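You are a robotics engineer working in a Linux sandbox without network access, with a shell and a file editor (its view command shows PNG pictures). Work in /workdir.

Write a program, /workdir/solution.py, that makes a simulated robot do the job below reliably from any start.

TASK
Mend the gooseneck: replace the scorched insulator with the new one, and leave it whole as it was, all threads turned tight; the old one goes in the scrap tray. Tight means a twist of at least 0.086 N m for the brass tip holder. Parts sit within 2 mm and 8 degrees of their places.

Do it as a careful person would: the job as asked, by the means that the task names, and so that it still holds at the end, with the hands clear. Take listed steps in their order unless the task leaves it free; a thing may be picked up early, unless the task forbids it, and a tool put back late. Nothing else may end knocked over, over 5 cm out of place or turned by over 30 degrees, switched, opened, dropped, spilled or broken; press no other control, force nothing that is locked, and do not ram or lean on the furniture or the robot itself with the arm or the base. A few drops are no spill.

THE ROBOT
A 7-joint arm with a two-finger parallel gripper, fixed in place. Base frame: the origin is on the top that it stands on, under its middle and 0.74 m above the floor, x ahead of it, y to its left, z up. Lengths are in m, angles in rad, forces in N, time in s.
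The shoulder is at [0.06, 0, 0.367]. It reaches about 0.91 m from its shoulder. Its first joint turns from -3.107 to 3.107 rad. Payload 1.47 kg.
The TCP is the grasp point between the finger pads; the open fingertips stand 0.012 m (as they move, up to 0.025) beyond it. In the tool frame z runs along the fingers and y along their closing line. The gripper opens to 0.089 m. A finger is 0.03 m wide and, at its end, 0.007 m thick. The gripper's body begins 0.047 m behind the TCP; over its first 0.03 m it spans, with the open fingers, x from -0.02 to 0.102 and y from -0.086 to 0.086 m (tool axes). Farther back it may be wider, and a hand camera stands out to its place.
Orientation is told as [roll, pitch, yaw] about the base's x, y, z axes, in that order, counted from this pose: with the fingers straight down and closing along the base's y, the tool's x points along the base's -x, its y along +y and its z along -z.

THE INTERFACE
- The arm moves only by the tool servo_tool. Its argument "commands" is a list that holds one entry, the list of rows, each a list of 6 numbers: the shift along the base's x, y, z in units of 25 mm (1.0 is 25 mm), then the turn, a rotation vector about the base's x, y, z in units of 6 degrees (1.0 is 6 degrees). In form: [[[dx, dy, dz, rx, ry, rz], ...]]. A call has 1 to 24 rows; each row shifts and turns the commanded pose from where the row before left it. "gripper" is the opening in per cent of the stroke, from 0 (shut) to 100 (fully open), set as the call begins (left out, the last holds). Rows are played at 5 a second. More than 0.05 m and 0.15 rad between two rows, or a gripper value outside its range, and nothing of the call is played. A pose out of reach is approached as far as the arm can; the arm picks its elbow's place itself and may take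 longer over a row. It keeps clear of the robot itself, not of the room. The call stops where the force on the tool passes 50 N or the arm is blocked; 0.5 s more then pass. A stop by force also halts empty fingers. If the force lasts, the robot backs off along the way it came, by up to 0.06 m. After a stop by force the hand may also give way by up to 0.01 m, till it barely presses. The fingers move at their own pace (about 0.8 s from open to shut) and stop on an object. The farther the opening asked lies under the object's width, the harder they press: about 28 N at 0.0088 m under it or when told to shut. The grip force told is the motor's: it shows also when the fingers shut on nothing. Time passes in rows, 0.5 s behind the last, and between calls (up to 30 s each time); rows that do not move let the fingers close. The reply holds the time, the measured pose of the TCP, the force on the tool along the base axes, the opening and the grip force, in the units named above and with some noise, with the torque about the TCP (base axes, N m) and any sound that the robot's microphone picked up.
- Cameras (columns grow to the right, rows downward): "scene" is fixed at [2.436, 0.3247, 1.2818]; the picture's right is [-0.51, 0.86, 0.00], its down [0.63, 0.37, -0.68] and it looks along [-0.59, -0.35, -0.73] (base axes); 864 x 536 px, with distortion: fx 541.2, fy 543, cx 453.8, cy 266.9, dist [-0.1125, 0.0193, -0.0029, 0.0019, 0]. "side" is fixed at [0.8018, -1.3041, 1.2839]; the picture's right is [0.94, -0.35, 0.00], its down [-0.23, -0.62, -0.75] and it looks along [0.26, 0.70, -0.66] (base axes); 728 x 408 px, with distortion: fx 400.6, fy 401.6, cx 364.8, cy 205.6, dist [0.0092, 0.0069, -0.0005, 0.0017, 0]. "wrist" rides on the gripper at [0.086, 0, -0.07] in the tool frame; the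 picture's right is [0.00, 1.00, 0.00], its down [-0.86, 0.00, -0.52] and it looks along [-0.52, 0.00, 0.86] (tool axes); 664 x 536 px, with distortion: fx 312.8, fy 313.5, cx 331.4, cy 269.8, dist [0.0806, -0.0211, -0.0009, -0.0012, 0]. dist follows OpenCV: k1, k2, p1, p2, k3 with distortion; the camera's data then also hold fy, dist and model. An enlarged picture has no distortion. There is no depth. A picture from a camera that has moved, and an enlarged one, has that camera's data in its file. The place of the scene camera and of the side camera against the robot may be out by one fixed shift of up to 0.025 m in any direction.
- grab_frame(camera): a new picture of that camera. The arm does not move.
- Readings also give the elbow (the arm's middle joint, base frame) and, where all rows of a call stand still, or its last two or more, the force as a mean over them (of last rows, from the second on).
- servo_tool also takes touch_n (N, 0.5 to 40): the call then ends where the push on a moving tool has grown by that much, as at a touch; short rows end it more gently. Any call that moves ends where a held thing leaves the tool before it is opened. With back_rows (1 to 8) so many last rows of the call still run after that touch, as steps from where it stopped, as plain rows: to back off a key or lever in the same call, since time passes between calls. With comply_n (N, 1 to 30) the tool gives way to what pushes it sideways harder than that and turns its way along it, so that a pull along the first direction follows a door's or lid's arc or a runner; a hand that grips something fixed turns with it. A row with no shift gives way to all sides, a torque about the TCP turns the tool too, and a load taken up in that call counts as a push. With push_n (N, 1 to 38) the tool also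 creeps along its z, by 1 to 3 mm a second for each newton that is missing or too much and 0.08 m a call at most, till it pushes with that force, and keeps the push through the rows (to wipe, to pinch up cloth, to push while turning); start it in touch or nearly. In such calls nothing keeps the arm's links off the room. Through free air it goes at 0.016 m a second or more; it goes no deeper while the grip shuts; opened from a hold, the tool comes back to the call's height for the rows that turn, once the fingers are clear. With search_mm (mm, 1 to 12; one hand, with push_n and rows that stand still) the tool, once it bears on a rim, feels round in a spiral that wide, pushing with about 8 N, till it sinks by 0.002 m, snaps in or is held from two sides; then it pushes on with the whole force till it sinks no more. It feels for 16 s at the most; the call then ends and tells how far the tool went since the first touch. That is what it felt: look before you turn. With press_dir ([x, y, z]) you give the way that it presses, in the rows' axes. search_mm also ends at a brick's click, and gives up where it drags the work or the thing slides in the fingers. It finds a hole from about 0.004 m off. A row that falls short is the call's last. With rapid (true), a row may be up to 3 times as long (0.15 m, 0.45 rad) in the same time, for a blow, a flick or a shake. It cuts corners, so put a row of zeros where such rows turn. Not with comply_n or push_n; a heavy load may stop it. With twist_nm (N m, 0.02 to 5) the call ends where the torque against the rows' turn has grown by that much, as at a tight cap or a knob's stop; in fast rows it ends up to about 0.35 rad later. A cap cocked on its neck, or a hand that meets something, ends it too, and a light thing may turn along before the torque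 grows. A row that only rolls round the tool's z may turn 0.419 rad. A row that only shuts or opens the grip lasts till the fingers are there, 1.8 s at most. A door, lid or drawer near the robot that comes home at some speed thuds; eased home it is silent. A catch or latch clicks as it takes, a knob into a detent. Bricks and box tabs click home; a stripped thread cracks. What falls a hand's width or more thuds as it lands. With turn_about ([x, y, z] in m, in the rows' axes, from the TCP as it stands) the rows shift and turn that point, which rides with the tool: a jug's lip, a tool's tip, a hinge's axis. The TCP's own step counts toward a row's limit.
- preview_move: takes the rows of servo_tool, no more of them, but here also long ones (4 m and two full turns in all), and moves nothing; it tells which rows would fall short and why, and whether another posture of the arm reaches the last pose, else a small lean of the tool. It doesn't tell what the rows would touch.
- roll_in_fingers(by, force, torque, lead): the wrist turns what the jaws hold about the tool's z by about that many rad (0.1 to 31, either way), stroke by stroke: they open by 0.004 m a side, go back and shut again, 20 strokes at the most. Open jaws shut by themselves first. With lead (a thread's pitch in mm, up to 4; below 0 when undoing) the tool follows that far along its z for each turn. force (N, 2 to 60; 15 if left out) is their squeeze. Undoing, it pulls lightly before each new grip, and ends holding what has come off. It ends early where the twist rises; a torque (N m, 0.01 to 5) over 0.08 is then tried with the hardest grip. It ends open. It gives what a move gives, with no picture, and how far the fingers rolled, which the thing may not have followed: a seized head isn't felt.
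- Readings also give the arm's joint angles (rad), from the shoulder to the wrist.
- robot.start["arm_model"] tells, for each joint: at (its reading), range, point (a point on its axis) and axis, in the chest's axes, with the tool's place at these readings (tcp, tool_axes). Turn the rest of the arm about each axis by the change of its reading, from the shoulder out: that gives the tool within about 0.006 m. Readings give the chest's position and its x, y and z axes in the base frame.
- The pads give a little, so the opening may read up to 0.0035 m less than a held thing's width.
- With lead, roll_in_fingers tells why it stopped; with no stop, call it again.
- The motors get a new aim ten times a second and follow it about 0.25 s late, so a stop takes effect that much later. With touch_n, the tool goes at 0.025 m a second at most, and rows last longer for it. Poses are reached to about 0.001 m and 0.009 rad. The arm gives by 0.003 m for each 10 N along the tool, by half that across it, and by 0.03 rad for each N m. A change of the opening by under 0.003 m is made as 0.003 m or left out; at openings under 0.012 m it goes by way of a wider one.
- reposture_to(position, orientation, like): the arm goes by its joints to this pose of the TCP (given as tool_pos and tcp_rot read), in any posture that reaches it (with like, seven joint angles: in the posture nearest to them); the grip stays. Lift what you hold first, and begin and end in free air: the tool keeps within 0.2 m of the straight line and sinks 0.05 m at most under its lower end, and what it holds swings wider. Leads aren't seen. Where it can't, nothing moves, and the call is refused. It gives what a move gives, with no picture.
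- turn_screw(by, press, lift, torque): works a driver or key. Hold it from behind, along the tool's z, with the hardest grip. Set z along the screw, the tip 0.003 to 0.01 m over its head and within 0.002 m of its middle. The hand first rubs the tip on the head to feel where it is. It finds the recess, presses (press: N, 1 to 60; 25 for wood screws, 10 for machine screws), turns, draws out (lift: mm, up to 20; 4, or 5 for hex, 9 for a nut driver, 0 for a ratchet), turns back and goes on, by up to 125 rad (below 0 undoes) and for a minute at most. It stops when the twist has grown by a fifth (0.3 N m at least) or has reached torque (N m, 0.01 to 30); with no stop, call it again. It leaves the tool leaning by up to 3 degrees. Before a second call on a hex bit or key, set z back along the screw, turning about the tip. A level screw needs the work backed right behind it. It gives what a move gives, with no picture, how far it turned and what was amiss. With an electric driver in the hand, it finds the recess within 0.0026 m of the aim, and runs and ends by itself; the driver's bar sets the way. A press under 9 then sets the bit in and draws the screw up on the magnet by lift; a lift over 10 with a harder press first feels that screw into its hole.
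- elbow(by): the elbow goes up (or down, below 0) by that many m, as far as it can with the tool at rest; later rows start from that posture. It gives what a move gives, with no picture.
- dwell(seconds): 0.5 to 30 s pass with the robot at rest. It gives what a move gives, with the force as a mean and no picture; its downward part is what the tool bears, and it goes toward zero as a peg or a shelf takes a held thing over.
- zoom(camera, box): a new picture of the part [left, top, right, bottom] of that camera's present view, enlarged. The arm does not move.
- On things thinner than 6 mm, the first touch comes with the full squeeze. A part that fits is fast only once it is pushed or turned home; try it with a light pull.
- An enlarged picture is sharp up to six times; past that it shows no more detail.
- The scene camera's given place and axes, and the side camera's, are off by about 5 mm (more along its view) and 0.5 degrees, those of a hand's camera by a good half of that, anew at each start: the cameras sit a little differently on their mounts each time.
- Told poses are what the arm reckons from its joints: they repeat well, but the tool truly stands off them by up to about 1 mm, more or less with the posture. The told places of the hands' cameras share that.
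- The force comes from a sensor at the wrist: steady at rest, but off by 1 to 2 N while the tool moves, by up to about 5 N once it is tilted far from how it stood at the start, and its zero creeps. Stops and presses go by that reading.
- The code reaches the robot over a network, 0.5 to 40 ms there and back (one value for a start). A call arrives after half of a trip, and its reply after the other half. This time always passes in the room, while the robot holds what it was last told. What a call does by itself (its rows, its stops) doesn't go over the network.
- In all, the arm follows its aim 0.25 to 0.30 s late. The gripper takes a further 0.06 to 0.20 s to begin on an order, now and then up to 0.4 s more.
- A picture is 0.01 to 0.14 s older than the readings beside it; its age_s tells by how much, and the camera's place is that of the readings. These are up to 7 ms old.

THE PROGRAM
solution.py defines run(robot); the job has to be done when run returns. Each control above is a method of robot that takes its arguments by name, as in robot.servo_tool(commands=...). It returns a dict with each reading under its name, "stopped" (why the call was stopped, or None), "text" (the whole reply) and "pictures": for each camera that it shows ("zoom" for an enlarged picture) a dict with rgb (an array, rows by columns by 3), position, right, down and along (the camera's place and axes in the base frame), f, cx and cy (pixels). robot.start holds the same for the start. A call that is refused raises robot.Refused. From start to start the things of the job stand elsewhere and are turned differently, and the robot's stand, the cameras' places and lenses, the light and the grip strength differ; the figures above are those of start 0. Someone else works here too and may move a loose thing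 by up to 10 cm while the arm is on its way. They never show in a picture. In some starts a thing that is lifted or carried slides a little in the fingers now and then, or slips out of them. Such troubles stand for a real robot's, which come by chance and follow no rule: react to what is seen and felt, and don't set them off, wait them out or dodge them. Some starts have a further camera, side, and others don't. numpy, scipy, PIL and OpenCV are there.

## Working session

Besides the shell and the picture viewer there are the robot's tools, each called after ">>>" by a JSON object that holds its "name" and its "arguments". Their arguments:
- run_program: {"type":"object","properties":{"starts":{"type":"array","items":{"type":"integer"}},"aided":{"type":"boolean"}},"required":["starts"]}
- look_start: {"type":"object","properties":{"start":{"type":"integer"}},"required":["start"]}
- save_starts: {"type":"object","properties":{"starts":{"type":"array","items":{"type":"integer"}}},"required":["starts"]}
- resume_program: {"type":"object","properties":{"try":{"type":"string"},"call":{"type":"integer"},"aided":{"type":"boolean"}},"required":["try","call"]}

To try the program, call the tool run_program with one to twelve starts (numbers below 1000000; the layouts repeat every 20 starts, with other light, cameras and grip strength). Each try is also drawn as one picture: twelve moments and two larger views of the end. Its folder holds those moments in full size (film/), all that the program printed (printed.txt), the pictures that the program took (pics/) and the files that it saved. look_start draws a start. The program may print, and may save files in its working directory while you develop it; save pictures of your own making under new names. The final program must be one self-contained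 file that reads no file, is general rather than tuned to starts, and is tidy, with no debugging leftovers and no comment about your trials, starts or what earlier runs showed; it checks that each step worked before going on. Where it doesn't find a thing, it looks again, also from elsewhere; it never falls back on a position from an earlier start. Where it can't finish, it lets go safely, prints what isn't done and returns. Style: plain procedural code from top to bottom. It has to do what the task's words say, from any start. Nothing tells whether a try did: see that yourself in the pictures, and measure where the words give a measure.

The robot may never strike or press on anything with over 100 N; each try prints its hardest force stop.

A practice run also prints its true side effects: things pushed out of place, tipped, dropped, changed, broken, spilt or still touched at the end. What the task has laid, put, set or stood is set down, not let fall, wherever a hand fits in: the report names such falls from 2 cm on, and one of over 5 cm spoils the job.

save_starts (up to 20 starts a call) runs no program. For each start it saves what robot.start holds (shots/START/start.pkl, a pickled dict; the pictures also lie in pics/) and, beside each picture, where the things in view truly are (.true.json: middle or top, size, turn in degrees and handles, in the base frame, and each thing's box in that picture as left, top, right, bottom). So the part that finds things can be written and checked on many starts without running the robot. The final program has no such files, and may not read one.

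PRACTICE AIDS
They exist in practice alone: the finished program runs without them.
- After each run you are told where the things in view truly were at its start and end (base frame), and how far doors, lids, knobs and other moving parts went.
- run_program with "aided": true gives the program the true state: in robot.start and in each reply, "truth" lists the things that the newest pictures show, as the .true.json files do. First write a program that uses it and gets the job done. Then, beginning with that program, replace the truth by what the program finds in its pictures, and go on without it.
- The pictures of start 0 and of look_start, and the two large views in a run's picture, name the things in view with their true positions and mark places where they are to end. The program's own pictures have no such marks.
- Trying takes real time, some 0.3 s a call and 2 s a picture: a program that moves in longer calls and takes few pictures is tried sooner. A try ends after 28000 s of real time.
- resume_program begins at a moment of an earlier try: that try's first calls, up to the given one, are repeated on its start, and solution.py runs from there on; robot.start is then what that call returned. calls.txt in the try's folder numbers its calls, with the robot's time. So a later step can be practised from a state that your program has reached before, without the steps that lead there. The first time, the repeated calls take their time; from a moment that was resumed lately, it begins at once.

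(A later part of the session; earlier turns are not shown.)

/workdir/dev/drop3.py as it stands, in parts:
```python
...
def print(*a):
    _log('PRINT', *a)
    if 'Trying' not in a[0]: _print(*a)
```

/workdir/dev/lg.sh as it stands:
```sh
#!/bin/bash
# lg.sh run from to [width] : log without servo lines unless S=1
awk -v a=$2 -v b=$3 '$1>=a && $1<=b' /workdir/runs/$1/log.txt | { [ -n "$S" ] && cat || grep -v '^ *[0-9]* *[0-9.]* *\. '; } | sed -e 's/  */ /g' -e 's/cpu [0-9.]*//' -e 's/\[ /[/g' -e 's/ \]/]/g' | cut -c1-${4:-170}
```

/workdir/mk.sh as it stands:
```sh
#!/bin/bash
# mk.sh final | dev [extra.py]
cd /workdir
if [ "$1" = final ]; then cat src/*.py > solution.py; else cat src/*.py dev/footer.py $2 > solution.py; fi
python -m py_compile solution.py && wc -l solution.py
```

View /workdir/runs/036_start1008/film.png

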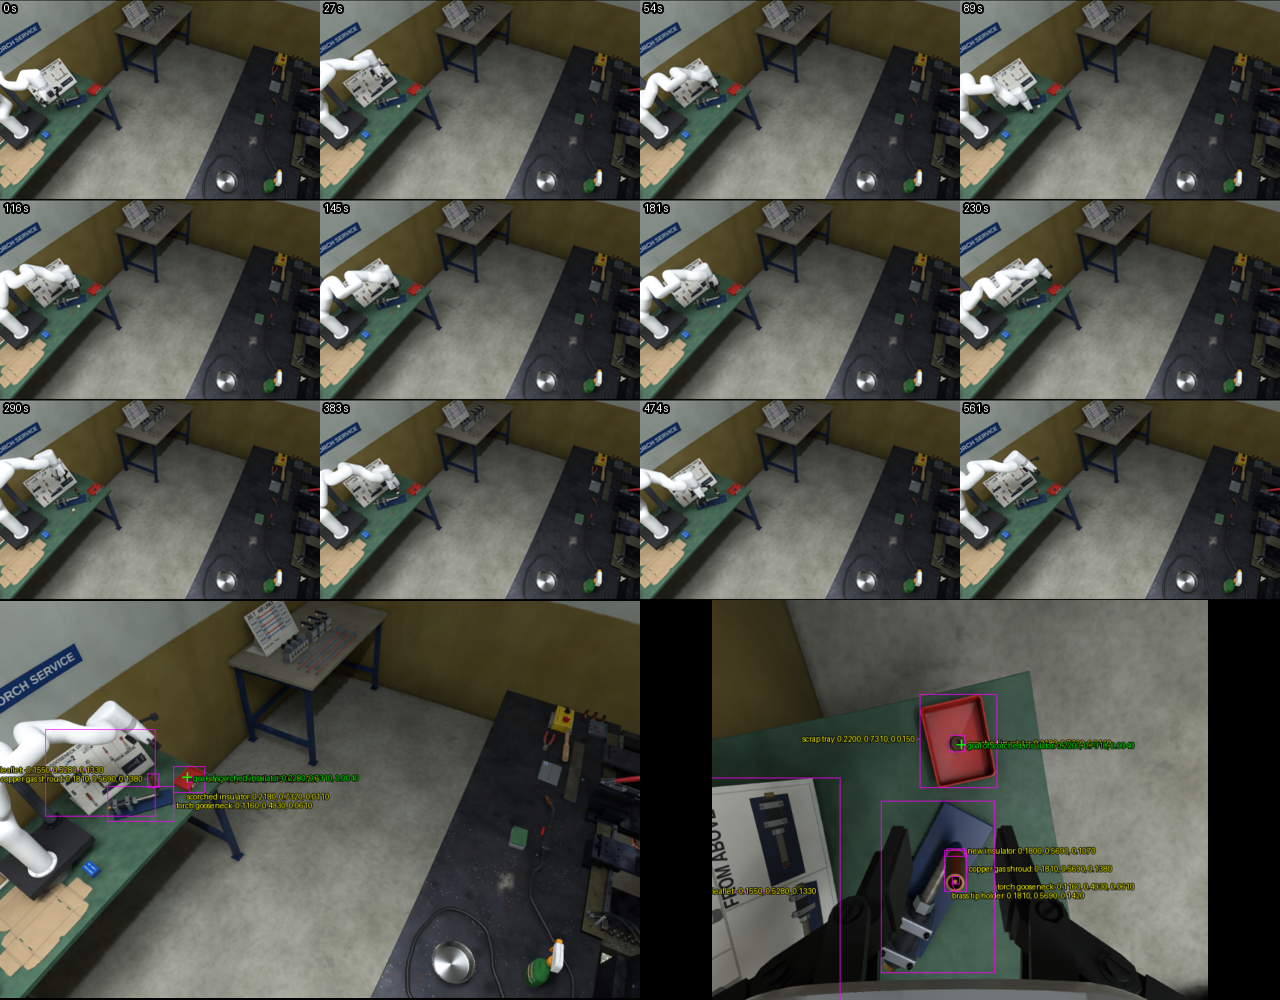

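>>> {"name": "run_program", "arguments": {"starts": [2012,3013,4014,5015,6016,7017,8018,9019,10020,11021,12022,13023], "aided": false}}

```text
start 2012: the program ran to its end; ended at 530 s after 301 calls; force stops 0; side effects: none; picture: runs/037_start2012/film.png
truly, at the start (base frame, m): new insulator middle [0.3, 0.445, 0.007], turned -83.0 degrees; brass tip holder middle [0.18, 0.57, 0.142], turned -130.0 degrees; copper gas shroud middle [0.18, 0.57, 0.138], turned -130.0 degrees; scorched insulator middle [0.18, 0.57, 0.107], turned -130.0 degrees; scrap tray top [0.22, 0.73, 0.004], turned 90.0 degrees; leaflet middle [-0.171, 0.544, 0.133], turned 91.0 degrees; torch gooseneck middle [0.116, 0.493, 0.061], turned -130.0 degrees
truly, at the end (base frame, m): new insulator middle [0.18, 0.57, 0.107], turned -102.0 degrees; brass tip holder middle [0.18, 0.57, 0.142], turned 23.0 degrees; copper gas shroud middle [0.18, 0.57, 0.138], turned -132.0 degrees; scorched insulator middle [0.22, 0.732, 0.011], turned -119.0 degrees; scrap tray top [0.22, 0.73, 0.004], turned 90.0 degrees; scrap tray middle [0.22, 0.73, 0.015], turned 90.0 degrees; torch gooseneck middle [0.116, 0.493, 0.061], turned -130.0 degrees; leaflet middle [-0.171, 0.544, 0.133], turned 91.0 degrees
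truly, parts that move: brown mailer right inner wall turns from 90 (shut) to 0 (open) degrees: 0 at the start, 0 to 0 on the way, 0 at the end; brown mailer right wall top turns from 90 (shut) to 0 (open) degrees: 0 at the start, 0 to 0 on the way, 0 at the end
The gooseneck is mended.

start 3013: the program ran to its end; ended at 527 s after 301 calls; force stops 0; side effects: none; picture: runs/037_start3013/film.png
truly, at the start (base frame, m): new insulator middle [0.248, 0.349, 0.007], turned -121.0 degrees; brass tip holder middle [0.23, 0.52, 0.142], turned -130.0 degrees; copper gas shroud middle [0.23, 0.52, 0.138], turned -130.0 degrees; scorched insulator middle [0.23, 0.52, 0.107], turned -130.0 degrees; scrap tray top [0.27, 0.68, 0.004], turned 90.0 degrees; leaflet middle [-0.149, 0.518, 0.133], turned 96.0 degrees; torch gooseneck middle [0.166, 0.443, 0.061], turned -130.0 degrees
truly, at the end (base frame, m): new insulator middle [0.23, 0.52, 0.107], turned -142.0 degrees; brass tip holder middle [0.231, 0.52, 0.142], turned 79.0 degrees; copper gas shroud middle [0.231, 0.52, 0.138], turned -133.0 degrees; scorched insulator middle [0.272, 0.684, 0.011], turned 169.0 degrees; scrap tray top [0.27, 0.681, 0.004], turned 90.0 degrees; scrap tray middle [0.27, 0.681, 0.015], turned 90.0 degrees; torch gooseneck middle [0.166, 0.443, 0.061], turned -130.0 degrees
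truly, parts that move: brown mailer right inner wall turns from 90 (shut) to 0 (open) degrees: 0 at the start, 0 to 0 on the way, 0 at the end; brown mailer right wall top turns from 90 (shut) to 0 (open) degrees: 0 at the start, 0 to 0 on the way, 0 at the end; brown mailer right outer wall turns from 90 (shut) to 0 (open) degrees: 0 at the start, 0 to 0 on the way, 0 at the end; brown mailer right back ear turns from 90 (shut) to 0 (open) degrees: 0 at the start, 0 to 0 on the way, 0 at the end; brown mailer right front ear turns from 90 (shut) to 0 (open) degrees: -0 at the start, -0 to -0 on the way, -0 at the end
The gooseneck is mended.

start 4014: the program ran to its end; ended at 537 s after 302 calls; force stops 0; side effects: none; picture: runs/037_start4014/film.png
truly, at the start (base frame, m): new insulator middle [0.371, 0.298, 0.007], turned -67.0 degrees; brass tip holder middle [0.28, 0.47, 0.142], turned -130.0 degrees; copper gas shroud middle [0.28, 0.47, 0.138], turned -130.0 degrees; scorched insulator middle [0.28, 0.47, 0.107], turned -130.0 degrees; scrap tray top [0.32, 0.63, 0.004], turned 90.0 degrees; torch gooseneck middle [0.216, 0.393, 0.061], turned -130.0 degrees
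truly, at the end (base frame, m): new insulator middle [0.28, 0.47, 0.107], turned -94.0 degrees; brass tip holder middle [0.28, 0.47, 0.142], turned 13.0 degrees; copper gas shroud middle [0.28, 0.47, 0.138], turned -130.0 degrees; scorched insulator middle [0.321, 0.632, 0.011], turned -171.0 degrees; scrap tray top [0.32, 0.63, 0.004], turned 90.0 degrees; scrap tray middle [0.32, 0.63, 0.015], turned 90.0 degrees; torch gooseneck middle [0.216, 0.393, 0.061], turned -130.0 degrees
truly, parts that move: brown mailer right inner wall turns from 90 (shut) to 0 (open) degrees: 0 at the start, 0 to 0 on the way, 0 at the end; brown mailer right front ear turns from 90 (shut) to 0 (open) degrees: -0 at the start, -0 to -0 on the way, -0 at the end; brown mailer right outer wall turns from 90 (shut) to 0 (open) degrees: 0 at the start, 0 to 0 on the way, 0 at the end
The gooseneck is mended.

start 5015: the program ran to its end; ended at 521 s after 301 calls; force stops 0; side effects: none; picture: runs/037_start5015/film.png
truly, at the start (base frame, m): new insulator middle [0.478, 0.18, 0.007], turned -105.0 degrees; brass tip holder middle [0.53, 0.276, 0.142], turned -175.0 degrees; copper gas shroud middle [0.53, 0.276, 0.138], turned -175.0 degrees; scorched insulator middle [0.53, 0.276, 0.107], turned -175.0 degrees; scrap tray top [0.672, 0.361, 0.004], turned 45.0 degrees; torch gooseneck middle [0.431, 0.267, 0.061], turned -175.0 degrees; fittings pack middle [0.212, -0.057, 0.013], turned 131.0 degrees
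truly, at the end (base frame, m): new insulator middle [0.53, 0.275, 0.107], turned -122.0 degrees; brass tip holder middle [0.53, 0.275, 0.142], turned 37.0 degrees; copper gas shroud middle [0.53, 0.275, 0.138], turned -173.0 degrees; scorched insulator middle [0.672, 0.362, 0.011], turned 123.0 degrees; scrap tray top [0.672, 0.361, 0.004], turned 45.0 degrees; scrap tray middle [0.672, 0.361, 0.015], turned 45.0 degrees; torch gooseneck middle [0.431, 0.267, 0.061], turned -175.0 degrees
truly, parts that move: brown mailer right inner wall turns from 90 (shut) to 0 (open) degrees: 0 at the start, 0 to 0 on the way, 0 at the end
The gooseneck is mended.

start 6016: the program ran to its end; ended at 565 s after 325 calls; force stops 0; side effects: none; picture: runs/037_start6016/film.png
truly, at the start (base frame, m): new insulator middle [0.505, 0.123, 0.007], turned -125.0 degrees; copper gas shroud middle [0.53, 0.205, 0.138], turned -175.0 degrees; scorched insulator middle [0.53, 0.205, 0.107], turned -175.0 degrees; scrap tray top [0.672, 0.29, 0.004], turned 45.0 degrees
truly, at the end (base frame, m): new insulator middle [0.53, 0.205, 0.107], turned -127.0 degrees; brass tip holder middle [0.53, 0.205, 0.142], turned -28.0 degrees; copper gas shroud middle [0.53, 0.205, 0.138], turned -172.0 degrees; scorched insulator middle [0.67, 0.29, 0.011], turned 142.0 degrees; scrap tray top [0.672, 0.29, 0.004], turned 45.0 degrees; scrap tray middle [0.672, 0.29, 0.015], turned 45.0 degrees; torch gooseneck middle [0.43, 0.196, 0.061], turned -175.0 degrees
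Trying again: the gas diffuser is no longer where it was.
The gooseneck is mended.

start 7017: the program ran to its end; ended at 544 s after 312 calls; force stops 0; side effects: none; picture: runs/037_start7017/film.png
truly, at the start (base frame, m): new insulator middle [0.549, 0.127, 0.007], turned -111.0 degrees; brass tip holder middle [0.53, 0.205, 0.142], turned -175.0 degrees; copper gas shroud middle [0.53, 0.205, 0.138], turned -175.0 degrees; scorched insulator middle [0.53, 0.205, 0.107], turned -175.0 degrees; scrap tray top [0.672, 0.29, 0.004], turned 45.0 degrees; leaflet middle [0.228, 0.422, 0.133], turned 43.0 degrees; torch gooseneck middle [0.431, 0.196, 0.061], turned -175.0 degrees
truly, at the end (base frame, m): new insulator middle [0.531, 0.204, 0.107], turned -113.0 degrees; brass tip holder middle [0.53, 0.205, 0.142], turned 13.0 degrees; copper gas shroud middle [0.53, 0.205, 0.138], turned -173.0 degrees; scorched insulator middle [0.673, 0.29, 0.011], turned 144.0 degrees; scrap tray top [0.672, 0.29, 0.004], turned 45.0 degrees; scrap tray middle [0.672, 0.29, 0.015], turned 45.0 degrees; torch gooseneck middle [0.431, 0.196, 0.061], turned -175.0 degrees
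The gooseneck is mended.

start 8018: the program ran to its end; ended at 544 s after 310 calls; force stops 0; side effects: none; picture: runs/037_start8018/film.png
truly, at the start (base frame, m): new insulator middle [0.358, 0.156, 0.007], turned -116.0 degrees; copper gas shroud middle [0.53, 0.276, 0.138], turned -175.0 degrees; scorched insulator middle [0.53, 0.276, 0.107], turned -175.0 degrees; scrap tray top [0.672, 0.361, 0.004], turned 45.0 degrees; fittings pack middle [0.212, -0.057, 0.013], turned 131.0 degrees
truly, at the end (base frame, m): new insulator middle [0.53, 0.275, 0.107], turned -138.0 degrees; brass tip holder middle [0.53, 0.275, 0.142], turned 96.0 degrees; copper gas shroud middle [0.53, 0.275, 0.138], turned -168.0 degrees; scorched insulator middle [0.673, 0.36, 0.011], turned 133.0 degrees; scrap tray top [0.672, 0.361, 0.004], turned 45.0 degrees; scrap tray middle [0.672, 0.361, 0.015], turned 45.0 degrees; torch gooseneck middle [0.43, 0.267, 0.061], turned -175.0 degrees
truly, parts that move: brown mailer right inner wall turns from 90 (shut) to 0 (open) degrees: 0 at the start, 0 to 0 on the way, 0 at the end; brown mailer right back ear turns from 90 (shut) to 0 (open) degrees: 0 at the start, 0 to 0 on the way, 0 at the end; brown mailer right outer wall turns from 90 (shut) to 0 (open) degrees: 0 at the start, 0 to 0 on the way, 0 at the end; brown mailer right front ear turns from 90 (shut) to 0 (open) degrees: -0 at the start, -0 to -0 on the way, -0 at the end
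The gooseneck is mended.

start 9019: the program ran to its end; ended at 524 s after 302 calls; force stops 0; side effects: none; picture: runs/037_start9019/film.png
truly, at the start (base frame, m): new insulator middle [0.406, 0.045, 0.007], turned -150.0 degrees; brass tip holder middle [0.53, 0.205, 0.142], turned -175.0 degrees; copper gas shroud middle [0.53, 0.205, 0.138], turned -175.0 degrees; scorched insulator middle [0.53, 0.205, 0.107], turned -175.0 degrees; scrap tray top [0.672, 0.29, 0.004], turned 45.0 degrees; torch gooseneck middle [0.431, 0.196, 0.061], turned -175.0 degrees; leaflet middle [0.279, 0.411, 0.133], turned 47.0 degrees
truly, at the end (base frame, m): new insulator middle [0.53, 0.204, 0.107], turned -165.0 degrees; brass tip holder middle [0.53, 0.204, 0.142], turned 29.0 degrees; copper gas shroud middle [0.53, 0.204, 0.138], turned -171.0 degrees; scorched insulator middle [0.671, 0.289, 0.011], turned 146.0 degrees; scrap tray top [0.672, 0.29, 0.004], turned 45.0 degrees; scrap tray middle [0.672, 0.29, 0.015], turned 45.0 degrees; torch gooseneck middle [0.43, 0.196, 0.061], turned -175.0 degrees
truly, parts that move: brown mailer right inner wall turns from 90 (shut) to 0 (open) degrees: 0 at the start, 0 to 0 on the way, 0 at the end; brown mailer right wall top turns from 90 (shut) to 0 (open) degrees: 0 at the start, 0 to 0 on the way, 0 at the end; brown mailer right outer wall turns from 90 (shut) to 0 (open) degrees: 0 at the start, 0 to 0 on the way, 0 at the end; brown mailer right back ear turns from 90 (shut) to 0 (open) degrees: 0 at the start, 0 to 0 on the way, 0 at the end; brown mailer right front ear turns from 90 (shut) to 0 (open) degrees: -0 at the start, -0 to -0 on the way, -0 at the end
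The gooseneck is mended.

start 10020: the program ran to its end; ended at 548 s after 319 calls; force stops 0; side effects: none; picture: runs/037_start10020/film.png
truly, at the start (base frame, m): new insulator middle [0.406, 0.118, 0.007], turned -152.0 degrees; brass tip holder middle [0.53, 0.205, 0.142], turned -175.0 degrees; copper gas shroud middle [0.53, 0.205, 0.138], turned -175.0 degrees; scorched insulator middle [0.53, 0.205, 0.107], turned -175.0 degrees; scrap tray top [0.672, 0.29, 0.004], turned 45.0 degrees; torch gooseneck middle [0.431, 0.196, 0.061], turned -175.0 degrees; leaflet middle [0.195, 0.43, 0.133], turned 44.0 degrees; fittings pack middle [0.212, -0.127, 0.013], turned 131.0 degrees
truly, at the end (base frame, m): new insulator middle [0.53, 0.206, 0.107], turned -158.0 degrees; brass tip holder middle [0.53, 0.205, 0.142], turned 31.0 degrees; copper gas shroud middle [0.53, 0.205, 0.138], turned -173.0 degrees; scorched insulator middle [0.671, 0.291, 0.011], turned 141.0 degrees; scrap tray top [0.672, 0.29, 0.004], turned 45.0 degrees; scrap tray middle [0.672, 0.29, 0.015], turned 45.0 degrees; torch gooseneck middle [0.431, 0.196, 0.061], turned -175.0 degrees
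truly, parts that move: brown mailer right inner wall turns from 90 (shut) to 0 (open) degrees: 0 at the start, 0 to 0 on the way, 0 at the end
The gooseneck is mended.

start 11021: the program ran to its end; ended at 542 s after 312 calls; force stops 0; side effects: none; picture: runs/037_start11021/film.png
truly, at the start (base frame, m): new insulator middle [0.273, 0.331, 0.007], turned -73.0 degrees; copper gas shroud middle [0.23, 0.47, 0.138], turned -130.0 degrees; scrap tray top [0.27, 0.63, 0.004], turned 90.0 degrees; fittings pack middle [0.24, 0.01, 0.013], turned 176.0 degrees
truly, at the end (base frame, m): new insulator middle [0.23, 0.47, 0.107], turned -90.0 degrees; brass tip holder middle [0.23, 0.47, 0.142], turned 61.0 degrees; copper gas shroud middle [0.23, 0.47, 0.138], turned -125.0 degrees; scorched insulator middle [0.269, 0.632, 0.011], turned 168.0 degrees; scrap tray top [0.27, 0.63, 0.004], turned 90.0 degrees; scrap tray middle [0.27, 0.63, 0.015], turned 90.0 degrees; torch gooseneck middle [0.166, 0.394, 0.061], turned -130.0 degrees
truly, parts that move: brown mailer right inner wall turns from 90 (shut) to 0 (open) degrees: 0 at the start, 0 to 0 on the way, 0 at the end; brown mailer right wall top turns from 90 (shut) to 0 (open) degrees: 0 at the start, 0 to 0 on the way, 0 at the end
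The gooseneck is mended.

start 12022: the program ran to its end; ended at 519 s after 300 calls; force stops 0; side effects: none; picture: runs/037_start12022/film.png
truly, at the start (base frame, m): new insulator middle [0.447, 0.18, 0.007], turned -167.0 degrees; brass tip holder middle [0.53, 0.276, 0.142], turned -175.0 degrees; copper gas shroud middle [0.53, 0.276, 0.138], turned -175.0 degrees; scorched insulator middle [0.53, 0.276, 0.107], turned -175.0 degrees; scrap tray top [0.672, 0.361, 0.004], turned 45.0 degrees
truly, at the end (base frame, m): new insulator middle [0.53, 0.276, 0.107], turned 168.0 degrees; brass tip holder middle [0.53, 0.275, 0.142], turned -83.0 degrees; copper gas shroud middle [0.53, 0.275, 0.138], turned -172.0 degrees; scorched insulator middle [0.673, 0.361, 0.011], turned 127.0 degrees; scrap tray top [0.672, 0.361, 0.004], turned 45.0 degrees; scrap tray middle [0.672, 0.361, 0.015], turned 45.0 degrees; torch gooseneck middle [0.43, 0.267, 0.061], turned -175.0 degrees
truly, parts that move: brown mailer right inner wall turns from 90 (shut) to 0 (open) degrees: 0 at the start, 0 to 0 on the way, 0 at the end
The gooseneck is mended.

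start 13023: the program ran to its end; ended at 522 s after 301 calls; force stops 0; side effects: none; picture: runs/037_start13023/film.png
truly, at the start (base frame, m): new insulator middle [0.37, 0.434, 0.007], turned -58.0 degrees; brass tip holder middle [0.23, 0.52, 0.142], turned -130.0 degrees; copper gas shroud middle [0.23, 0.52, 0.138], turned -130.0 degrees; scorched insulator middle [0.23, 0.52, 0.107], turned -130.0 degrees; scrap tray top [0.27, 0.68, 0.004], turned 90.0 degrees; torch gooseneck middle [0.166, 0.443, 0.061], turned -130.0 degrees
truly, at the end (base frame, m): new insulator middle [0.23, 0.52, 0.107], turned -72.0 degrees; brass tip holder middle [0.23, 0.52, 0.142], turned 19.0 degrees; copper gas shroud middle [0.23, 0.52, 0.138], turned -132.0 degrees; scorched insulator middle [0.271, 0.68, 0.011], turned 168.0 degrees; scrap tray top [0.27, 0.68, 0.004], turned 90.0 degrees; scrap tray middle [0.27, 0.68, 0.015], turned 90.0 degrees; torch gooseneck middle [0.166, 0.443, 0.061], turned -130.0 degrees
truly, parts that move: brown mailer right inner wall turns from 90 (shut) to 0 (open) degrees: 0 at the start, 0 to 0 on the way, 0 at the end
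The gooseneck is mended.
```

```bash
cd /workdir; head -3 runs/037_start7017/calls.txt | cut -c1-200; cp solution.py dev/final_v1.py; ./mk.sh dev
```

```text
1 5.0 s servo_tool
2 5.0 s grab_frame
3 6.3 s servo_tool
1599 solution.py
```

>>> {"name": "run_program", "arguments": {"starts": [7017,11021,10020], "aided": true}}

```text
start 7017: the program ran to its end; ended at 541 s after 305 calls; force stops 0; side effects: none; picture: runs/038_start7017/film.png
truly, at the start (base frame, m): new insulator middle [0.549, 0.127, 0.007], turned -111.0 degrees; brass tip holder middle [0.53, 0.205, 0.142], turned -175.0 degrees; copper gas shroud middle [0.53, 0.205, 0.138], turned -175.0 degrees; scorched insulator middle [0.53, 0.205, 0.107], turned -175.0 degrees; scrap tray top [0.672, 0.29, 0.004], turned 45.0 degrees; leaflet middle [0.228, 0.422, 0.133], turned 43.0 degrees; torch gooseneck middle [0.431, 0.196, 0.061], turned -175.0 degrees
truly, at the end (base frame, m): new insulator middle [0.53, 0.205, 0.107], turned -113.0 degrees; brass tip holder middle [0.531, 0.205, 0.142], turned 32.0 degrees; copper gas shroud middle [0.531, 0.205, 0.138], turned -174.0 degrees; scorched insulator middle [0.67, 0.29, 0.011], turned 130.0 degrees; scrap tray top [0.672, 0.29, 0.004], turned 45.0 degrees; scrap tray middle [0.672, 0.29, 0.015], turned 45.0 degrees; torch gooseneck middle [0.431, 0.196, 0.061], turned -175.0 degrees
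The gooseneck is mended.

start 11021: the program ran to its end; ended at 551 s after 323 calls; force stops 0; side effects: none; picture: runs/038_start11021/film.png
truly, at the start (base frame, m): new insulator middle [0.273, 0.331, 0.007], turned -73.0 degrees; copper gas shroud middle [0.23, 0.47, 0.138], turned -130.0 degrees; scrap tray top [0.27, 0.63, 0.004], turned 90.0 degrees; fittings pack middle [0.24, 0.01, 0.013], turned 176.0 degrees
truly, at the end (base frame, m): new insulator middle [0.23, 0.47, 0.107], turned -89.0 degrees; brass tip holder middle [0.23, 0.47, 0.142], turned 77.0 degrees; copper gas shroud middle [0.23, 0.47, 0.138], turned -132.0 degrees; scorched insulator middle [0.27, 0.632, 0.011], turned 86.0 degrees; scrap tray top [0.27, 0.63, 0.004], turned 90.0 degrees; scrap tray middle [0.27, 0.63, 0.015], turned 90.0 degrees; torch gooseneck middle [0.166, 0.394, 0.061], turned -130.0 degrees
truly, parts that move: brown mailer right inner wall turns from 90 (shut) to 0 (open) degrees: 0 at the start, 0 to 0 on the way, 0 at the end; brown mailer right wall top turns from 90 (shut) to 0 (open) degrees: 0 at the start, 0 to 0 on the way, 0 at the end
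Trying again: the scorched insulator slipped out of the fingers.
The gooseneck is mended.

start 10020: the program ran to its end; ended at 557 s after 319 calls; force stops 0; side effects: none; picture: runs/038_start10020/film.png
truly, at the start (base frame, m): new insulator middle [0.406, 0.118, 0.007], turned -152.0 degrees; brass tip holder middle [0.53, 0.205, 0.142], turned -175.0 degrees; copper gas shroud middle [0.53, 0.205, 0.138], turned -175.0 degrees; scorched insulator middle [0.53, 0.205, 0.107], turned -175.0 degrees; scrap tray top [0.672, 0.29, 0.004], turned 45.0 degrees; torch gooseneck middle [0.431, 0.196, 0.061], turned -175.0 degrees; leaflet middle [0.195, 0.43, 0.133], turned 44.0 degrees; fittings pack middle [0.212, -0.127, 0.013], turned 131.0 degrees
truly, at the end (base frame, m): new insulator middle [0.531, 0.205, 0.107], turned -167.0 degrees; brass tip holder middle [0.53, 0.205, 0.142], turned 136.0 degrees; copper gas shroud middle [0.53, 0.205, 0.138], turned -173.0 degrees; scorched insulator middle [0.671, 0.291, 0.011], turned 127.0 degrees; scrap tray top [0.672, 0.29, 0.004], turned 45.0 degrees; scrap tray middle [0.672, 0.29, 0.015], turned 45.0 degrees; torch gooseneck middle [0.431, 0.197, 0.061], turned -175.0 degrees
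truly, parts that move: brown mailer right inner wall turns from 90 (shut) to 0 (open) degrees: 0 at the start, 0 to 0 on the way, 0 at the end; brown mailer right wall top turns from 90 (shut) to 0 (open) degrees: 0 at the start, 0 to 0 on the way, 0 at the end; brown mailer right outer wall turns from 90 (shut) to 0 (open) degrees: 0 at the start, 0 to 0 on the way, 0 at the end; brown mailer right back ear turns from 90 (shut) to 0 (open) degrees: 0 at the start, 0 to 0 on the way, 0 at the end; brown mailer right front ear turns from 90 (shut) to 0 (open) degrees: -0 at the start, -0 to -0 on the way, -0 at the end
Trying again: the new insulator is no longer where it was.
The gooseneck is mended.
```

```bash
cd /workdir; n=$(grep -n "screw_tight" runs/038_start10020/log.txt | head -1 | awk '{print $2}'); S=1 dev/lg.sh 038_start10020 $((n-14)) $((n+52)) 150 | grep -v "match\|grip_for" | sed 's/r \[[-0-9.]*, [-0-9.]*,/r[/; s/{.gripper.: /G/; s/ j7.*ST/ ST/; s/ j7 [-0-9.]*//' | tail -62; echo; S=1 dev/lg.sh 038_start11021 125 140 170 | grep -B4 "PRINT" 
```

```text
 219 384.2 . 9 p [0.5302, 0.2044, 0.145] r[ -1.162] F [0.4, 0.0, 0.4] Tz 0.01 g 0.0284 
 220 385.3 . 1 G0.0} p [0.53, 0.2043, 0.1448] r[ -1.161] F [-0.3, -0.2, 0.1] Tz 0.01 g 0.0173 
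 221 391.3 . 23 {'twist_nm': 0.1} p [0.5302, 0.2046, 0.1445] r[ 1.979] F [0.9, 0.3, 0.0] Tz -0.02 g 0.0167 
 222 393.2 . 1 G31.5} p [0.5298, 0.2043, 0.1447] r[ 1.979] F [0.1, 0.0, 0.2] Tz 0.0 g 0.0284 
 223 395.6 . 9 p [0.5307, 0.2036, 0.145] r[ -1.159] F [0.2, 0.3, 0.2] Tz -0.01 g 0.0284 
 224 396.8 . 1 G0.0} p [0.5305, 0.2035, 0.1449] r[ -1.159] F [-0.5, -0.4, 0.2] Tz 0.0 g 0.0167 
 225 401.9 . 23 {'twist_nm': 0.1} p [0.5298, 0.2055, 0.1447] r[ 1.977] F [-2.7, -1.8, 0.5] Tz 0.01 g 0.0167 
 226 402.9 . 1 G31.5} p [0.5303, 0.2059, 0.1451] r[ 1.977] F [0.2, 0.1, 0.0] Tz 0.0 g 0.0284 
 227 405.2 . 9 p [0.5298, 0.2043, 0.1436] r[ -1.157] F [0.7, -0.1, -0.2] Tz 0.01 g 0.0284 
 228 406.4 . 1 G0.0} p [0.5299, 0.2045, 0.1438] r[ -1.166] F [-0.2, -0.4, 0.1] Tz 0.01 g 0.0167 
 229 411.5 . 23 {'twist_nm': 0.1} p [0.5301, 0.2044, 0.1435] r[ 1.988] F [-0.4, 0.3, 0.2] Tz -0.01 g 0.0167 
 230 412.4 . 1 G31.5} p [0.5301, 0.2044, 0.1435] r[ 1.988] F [0.0, 0.1, 0.1] Tz 0.0 g 0.0284 
 231 414.8 . 9 p [0.5297, 0.2047, 0.144] r[ -1.157] F [0.0, -0.3, 0.2] Tz 0.01 g 0.0284 
 232 416.0 . 1 G0.0} p [0.5299, 0.2045, 0.1437] r[ -1.159] F [0.9, 0.3, 0.1] Tz 0.02 g 0.0167 
 233 421.1 . 23 {'twist_nm': 0.1} p [0.5301, 0.2044, 0.1434] r[ 1.977] F [-0.4, 0.3, 0.1] Tz -0.01 g 0.0167 
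 234 422.1 . 1 G31.5} p [0.5302, 0.2043, 0.1434] r[ 1.977] F [0.0, 0.2, 0.1] Tz 0.0 g 0.0284 
 235 424.4 . 9 p [0.5308, 0.2048, 0.1434] r[ -1.158] F [0.0, 0.4, 0.4] Tz -0.01 g 0.0284 
 236 425.6 . 1 G0.0} p [0.5299, 0.2047, 0.1433] r[ -1.159] F [-2.5, -1.3, 1.3] Tz 0.02 g 0.0167 
 237 430.7 . 23 {'twist_nm': 0.1} p [0.5301, 0.2042, 0.143] r[ 1.979] F [-2.2, -2.7, 1.2] Tz 0.0 g 0.0167 
 238 431.7 . 1 G31.5} p [0.5307, 0.2056, 0.1427] r[ 1.977] F [0.0, 0.1, 0.0] Tz 0.0 g 0.0284 
 239 434.0 . 9 p [0.5306, 0.2052, 0.1423] r[ -1.156] F [-0.3, 0.4, -0.1] Tz -0.01 g 0.0284 
 240 435.2 . 1 G0.0} p [0.5301, 0.204, 0.1423] r[ -1.157] F [-2.4, -0.7, 1.2] Tz 0.01 g 0.0173 
 241 440.5 . 23 {'twist_nm': 0.1} p [0.5298, 0.205, 0.142] r[ 2.01] F [-1.2, 0.1, 0.0] Tz -0.08 g 0.0167 ST row 23: the torque gr
 241 440.5 tighten -0.010
 242 441.3 . 1 p [0.5299, 0.205, 0.142] r[ 1.993] F [-0.6, -0.1, 0.0] Tz 0.1 g 0.0167 
 243 442.0 . 1 p [0.5299, 0.205, 0.142] r[ 1.964] F [-0.3, 0.1, 0.3] Tz 0.11 g 0.0167 
 244 442.8 . 1 p [0.5299, 0.205, 0.142] r[ 1.93] F [0.0, 0.0, 0.0] Tz 0.14 g 0.0167 
 245 443.5 . 1 p [0.5299, 0.205, 0.142] r[ 1.902] F [0.1, -0.1, 0.3] Tz 0.17 g 0.0167 
 246 444.3 . 1 p [0.5299, 0.205, 0.142] r[ 1.871] F [0.0, 0.1, 0.3] Tz 0.18 g 0.0167 
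 247 445.0 . 1 p [0.5299, 0.205, 0.142] r[ 1.847] F [0.1, 0.0, 0.1] Tz 0.23 g 0.0167 
 247 445.0 = tighten True 
 248 446.2 . 1 G39.1} p [0.5299, 0.205, 0.1419] r[ 1.838] F [-0.1, 0.1, 0.0] Tz 0.0 g 0.0343 
 248 446.2 find tip holder
 249 448.1 . 7 p [0.53, 0.205, 0.215] r[ 1.838] F [0.1, 0.0, 0.1] Tz 0.01 g 0.0343 
 250 451.3 . 13 p [0.5314, 0.2054, 0.2145] r[ -2.735] F [-0.1, 0.1, 0.1] Tz 0.0 g 0.0343 
 250 451.3 see_on_neck tip holder
 251 451.3 = see_on_neck True at <[0.5306 0.205 0.114] z[0. 0. 1.] x46> ERR [0.6 -1. 0.] tilt 0 yaw 136.0 
 251 451.3 put_on gas diffuser
 251 451.3 find gas diffuser
 252 453.4 . 6 p [0.4069, 0.3231, 0.2152] r[ -2.393] F [0.2, -0.2, -0.1] Tz 0.0 g 0.0343 
 252 453.4 see_resting gas diffuser
 253 453.4 = see_resting True at <[0.4067 0.3233 0.] z[0. 0. 1.] x-138> ERR [-0.3 -0.7 0.] tilt 0 yaw -156.0 
 253 453.4 take gas diffuser
 253 453.4 close_in gas diffuser
 254 454.3 . 1 p [0.407, 0.3235, 0.2143] r[ -2.401] F [0.0, 0.1, 0.2] Tz 0.01 g 0.0343 
 255 455.6 . 1 G41.7} p [0.4071, 0.3233, 0.2151] r[ -2.401] F [0.0, 0.1, 0.1] Tz 0.0 g 0.0373 
 256 462.5 . 8 {'touch_n': 5} p [0.4069, 0.3232, 0.0566] r[ -2.401] F [0.0, 0.0, 0.2] Tz 0.0 g 0.0373 
 256 462.5 see_resting gas diffuser 0.380
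 257 462.5 = see_resting True at <[0.4072 0.3229 0.] z[0. 0. 1.] x-138> ERR [0.2 -1.1 0.] tilt 0 yaw -156.0 
 258 464.3 . 2 {'touch_n': 5} p [0.4074, 0.3235, 0.0282] r[ -2.401] F [0.0, 0.0, 0.2] Tz 0.0 g 0.0373 
 258 464.3 see_resting gas diffuser 0.380
 259 464.3 = see_resting True at <[0.4073 0.323 0.] z[0. 0. 1.] x-138> ERR [0.3 -1. 0.] tilt 0 yaw -156.0 
 259 464.3 = close_in True 
 260 465.5 . 1 G0.0} p [0.4074, 0.3234, 0.0281] r[ -2.401] F [0.1, 0.0, 0.3] Tz 0.0 g 0.0189 
 260 465.5 lift gas diffuser
 261 467.3 . 6 {'touch_n': 20} p [0.4069, 0.3235, 0.0401] r[ -2.401] F [0.1, 0.1, -0.1] Tz -0.01 g 0.0189 
 262 470.8 . 15 p [0.4069, 0.3235, 0.2119] r[ -2.401] F [-0.1, 0.0, -0.1] Tz 0.0 g 0.0189 
 262 470.8 see_held
 263 470.8 = see_held True hold <[-0.0008 0. 0.0283] z[0.01 -0. -1.] x-180> at <[0.4063 0.3232 0.1836] z[0. -0. 1.] x-138> ERR [0.3 -0.8 -0.4] tilt 0 
 263 470.8 lower_onto_neck
 264 477.9 . 9 {'touch_n': 5} p [0.498, 0.1903, 0.211] r[ -2.731] F [0.0, 0.0, 0.0] Tz 0.01 g 0.0189 
 264 477.9 see_held

 129 211.9 = see_held True hold <[-0.0006 0.0001 0.031] z[0. -0. -1.] x-180> at <[0.2299 0.4707 0.1341] z[0. 0. 1.] x-106> ERR [-0.1 -0.3 -0.9] tilt 0 yaw -130.0 
 129 211.9 find_tray
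 130 215.9 . 5 {'touch_n': 5} p [0.2301, 0.4712, 0.2502] r [0.002, -0.004, -1.852] F [0.0, 0.1, 0.3] Tz 0.0 g 0.0199 j7 0.009 
 131 219.6 . 8 {'touch_n': 5} p [0.2482, 0.5466, 0.25] r [0.002, 0.012, -1.868] F [0.3, 0.3, 0.3] Tz 0.01 g 0.0 j7 0.093 ST row 4: the held thing left th thud
 131 219.6 PRINT Trying again: the scorched insulator slipped out of the fingers.
```

```bash
cd /workdir && ./mk.sh final && cmp solution.py dev/final_v1.py && echo same && wc -l solution.py && python3 -c "import ast;ast.parse(open('solution.py').read());print('ok')" && grep -n "open(\|truth\|pickle\|imwrite\|\.save(" solution.py; sed -n 1,120p solution.py
```

```text
1522 solution.py
same
1522 solution.py
ok
"""Mend the gooseneck of a MIG torch: swap its scorched insulator for the new one.

The shroud, the diffuser and the tip holder are taken off and stood on the bench, the old
insulator goes in the scrap tray, and the stack is built up again on the new insulator.
Parts are found by matching their outlines in enlarged pictures of the wrist camera.
Lengths are in m, but for the parts' sections, which are in mm.
"""
from itertools import product
from types import SimpleNamespace

import cv2
import numpy as np
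from scipy.optimize import least_squares
from scipy.spatial.transform import Rotation

X, Y, Z = np.eye(3)

job = SimpleNamespace()     # what is known of the robot and the bench; filled in by run()


class Trouble(Exception):
    """A step did not work and has to be done again."""


class GiveUp(Exception):
    """The job cannot be finished."""


# ---------------------------------------------------------------- the parts

def make_part(name, section, hexagon=0.0, **facts):
    """A turned part, by the (radius, height) corners of its section and the height of its flats.

    seat       the height of its foot when it is home on the neck
    entry      how low its foot gets on the neck without force
    leeway     how far over that it may be let go
    grip       the TCP's height over its foot when it is taken from above
    narrowest  the least opening that can hold it
    rests      the tilts, in degrees, at which it can rest on the bench
    hem, slant how far from its foot, and at what pitch in degrees, it is best taken when it lies
    """
    section = np.array(section, float)
    solid = np.zeros((800, 200), np.uint8)
    cv2.fillPoly(solid, [np.round(section * 10).astype(np.int32) + [0, 10]], 1)
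    return SimpleNamespace(name=name, section=section / 1000, hexagon=hexagon / 1000,
                           solid=cv2.erode(solid, np.ones((5, 5), np.uint8)) > 0,
                           radius=section[:, 0].max() / 1000, length=section[:, 1].max() / 1000,
                           place=None, **facts)


OLD, NEW = (make_part(f'{state} insulator',
                      [(6.3, 0), (13.5, 0), (13.5, 4), (10, 4), (10, 13.5), (9.5, 14), (6.3, 14)],
                      seat=0.100, entry=0.100, leeway=0.016, grip=0.031, narrowest=0.0128,
                      rests=(0, 90, 110, 180), hem=-0.001, slant=-14)
            for state in ('scorched', 'new'))
HOLDER = make_part('tip holder',
                   [(4, 0), (8.5, 0), (8.5, 14), (6, 14), (6, 26.8), (4.3, 27.8), (4.3, 38),
                    (4.5, 38), (4.5, 50), (2.4, 56), (0, 56), (0, 10), (4, 10)], hexagon=14,
                   seat=0.114, entry=0.119, leeway=0.0022, grip=0.028, narrowest=0.004,
                   rests=(0, 95), hem=0.0, slant=-17)
DIFFUSER = make_part('gas diffuser',
                     [(6.3, 0), (9, 0), (9.5, 0.5), (9.5, 15.5), (9, 16), (6.3, 16)],
                     seat=0.128, entry=0.128, leeway=0.012, grip=0.029, narrowest=0.0128,
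                     rests=(0, 90), hem=0.0, slant=-7)
SHROUD = make_part('gas shroud',
                   [(10.5, 0), (13.45, 0), (13.45, 16), (13, 22), (13, 45), (10.5, 68), (7.9, 68)],
                   seat=0.104, entry=0.106, leeway=0.012, grip=0.044, narrowest=0.0195,
                   rests=(0, 90, 180), hem=0.012, slant=-21)
MOUTH = make_part('mouth of the shroud', [(7.9, 0), (10.5, 0), (10.5, 0.01), (7.9, 0.01)],
                  seat=0.172)
STUD = make_part('neck', [(0, 0), (13, 0), (13, 5), (6, 5), (6, 17.5), (5, 18.5), (4, 18.5),
                          (4, 26.3), (3, 27.5), (0, 27.5)], seat=0.095)
PARTS = (OLD, NEW, HOLDER, DIFFUSER, SHROUD)

THREAD_PITCH = 0.00125
SEATED = 0.0013             # how far over its seat a part may seem to be
TIGHT = 0.19                # N m, with a margin over what the task asks for

PLATE_SIZE = np.array([0.3, 0.1, 0.012])
TRAY_SIZE = np.array([0.13, 0.1, 0.03])
TRAY_FLOOR = 0.004
NECK_TO_PLATE = 0.1         # from the neck to the middle of the torch's plate
# The torch's tube and its clamps: from, to (along the plate, from the neck), half width, top.
TORCH_BOXES = ((-0.012, 0.13, 0.013, 0.072), (0.125, 0.25, 0.031, 0.09))


# ---------------------------------------------------------------- geometry

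def unit(v):
    return v / (np.linalg.norm(v, axis=-1, keepdims=True) + 1e-12)


def wrap(angle):
    return (angle + np.pi) % (2 * np.pi) - np.pi


def heading(v):
    return np.arctan2(v[1], v[0])


def turned(vector):
    """The rotation matrix of a rotation vector."""
    return Rotation.from_rotvec(vector).as_matrix()


def pose(point, frame=np.eye(3)):
    """A pose as a 4 x 4 matrix. That of a part lies in its foot, with z along its axis."""
    result = np.eye(4)
    result[:3, :3], result[:3, 3] = frame, point
    return result


def shifted(place, shift):
    return pose(shift) @ place


def swung(place, pivot, vector):
    """A pose turned about a point by a rotation vector."""
    return pose(pivot, turned(vector)) @ shifted(place, -pivot)
```

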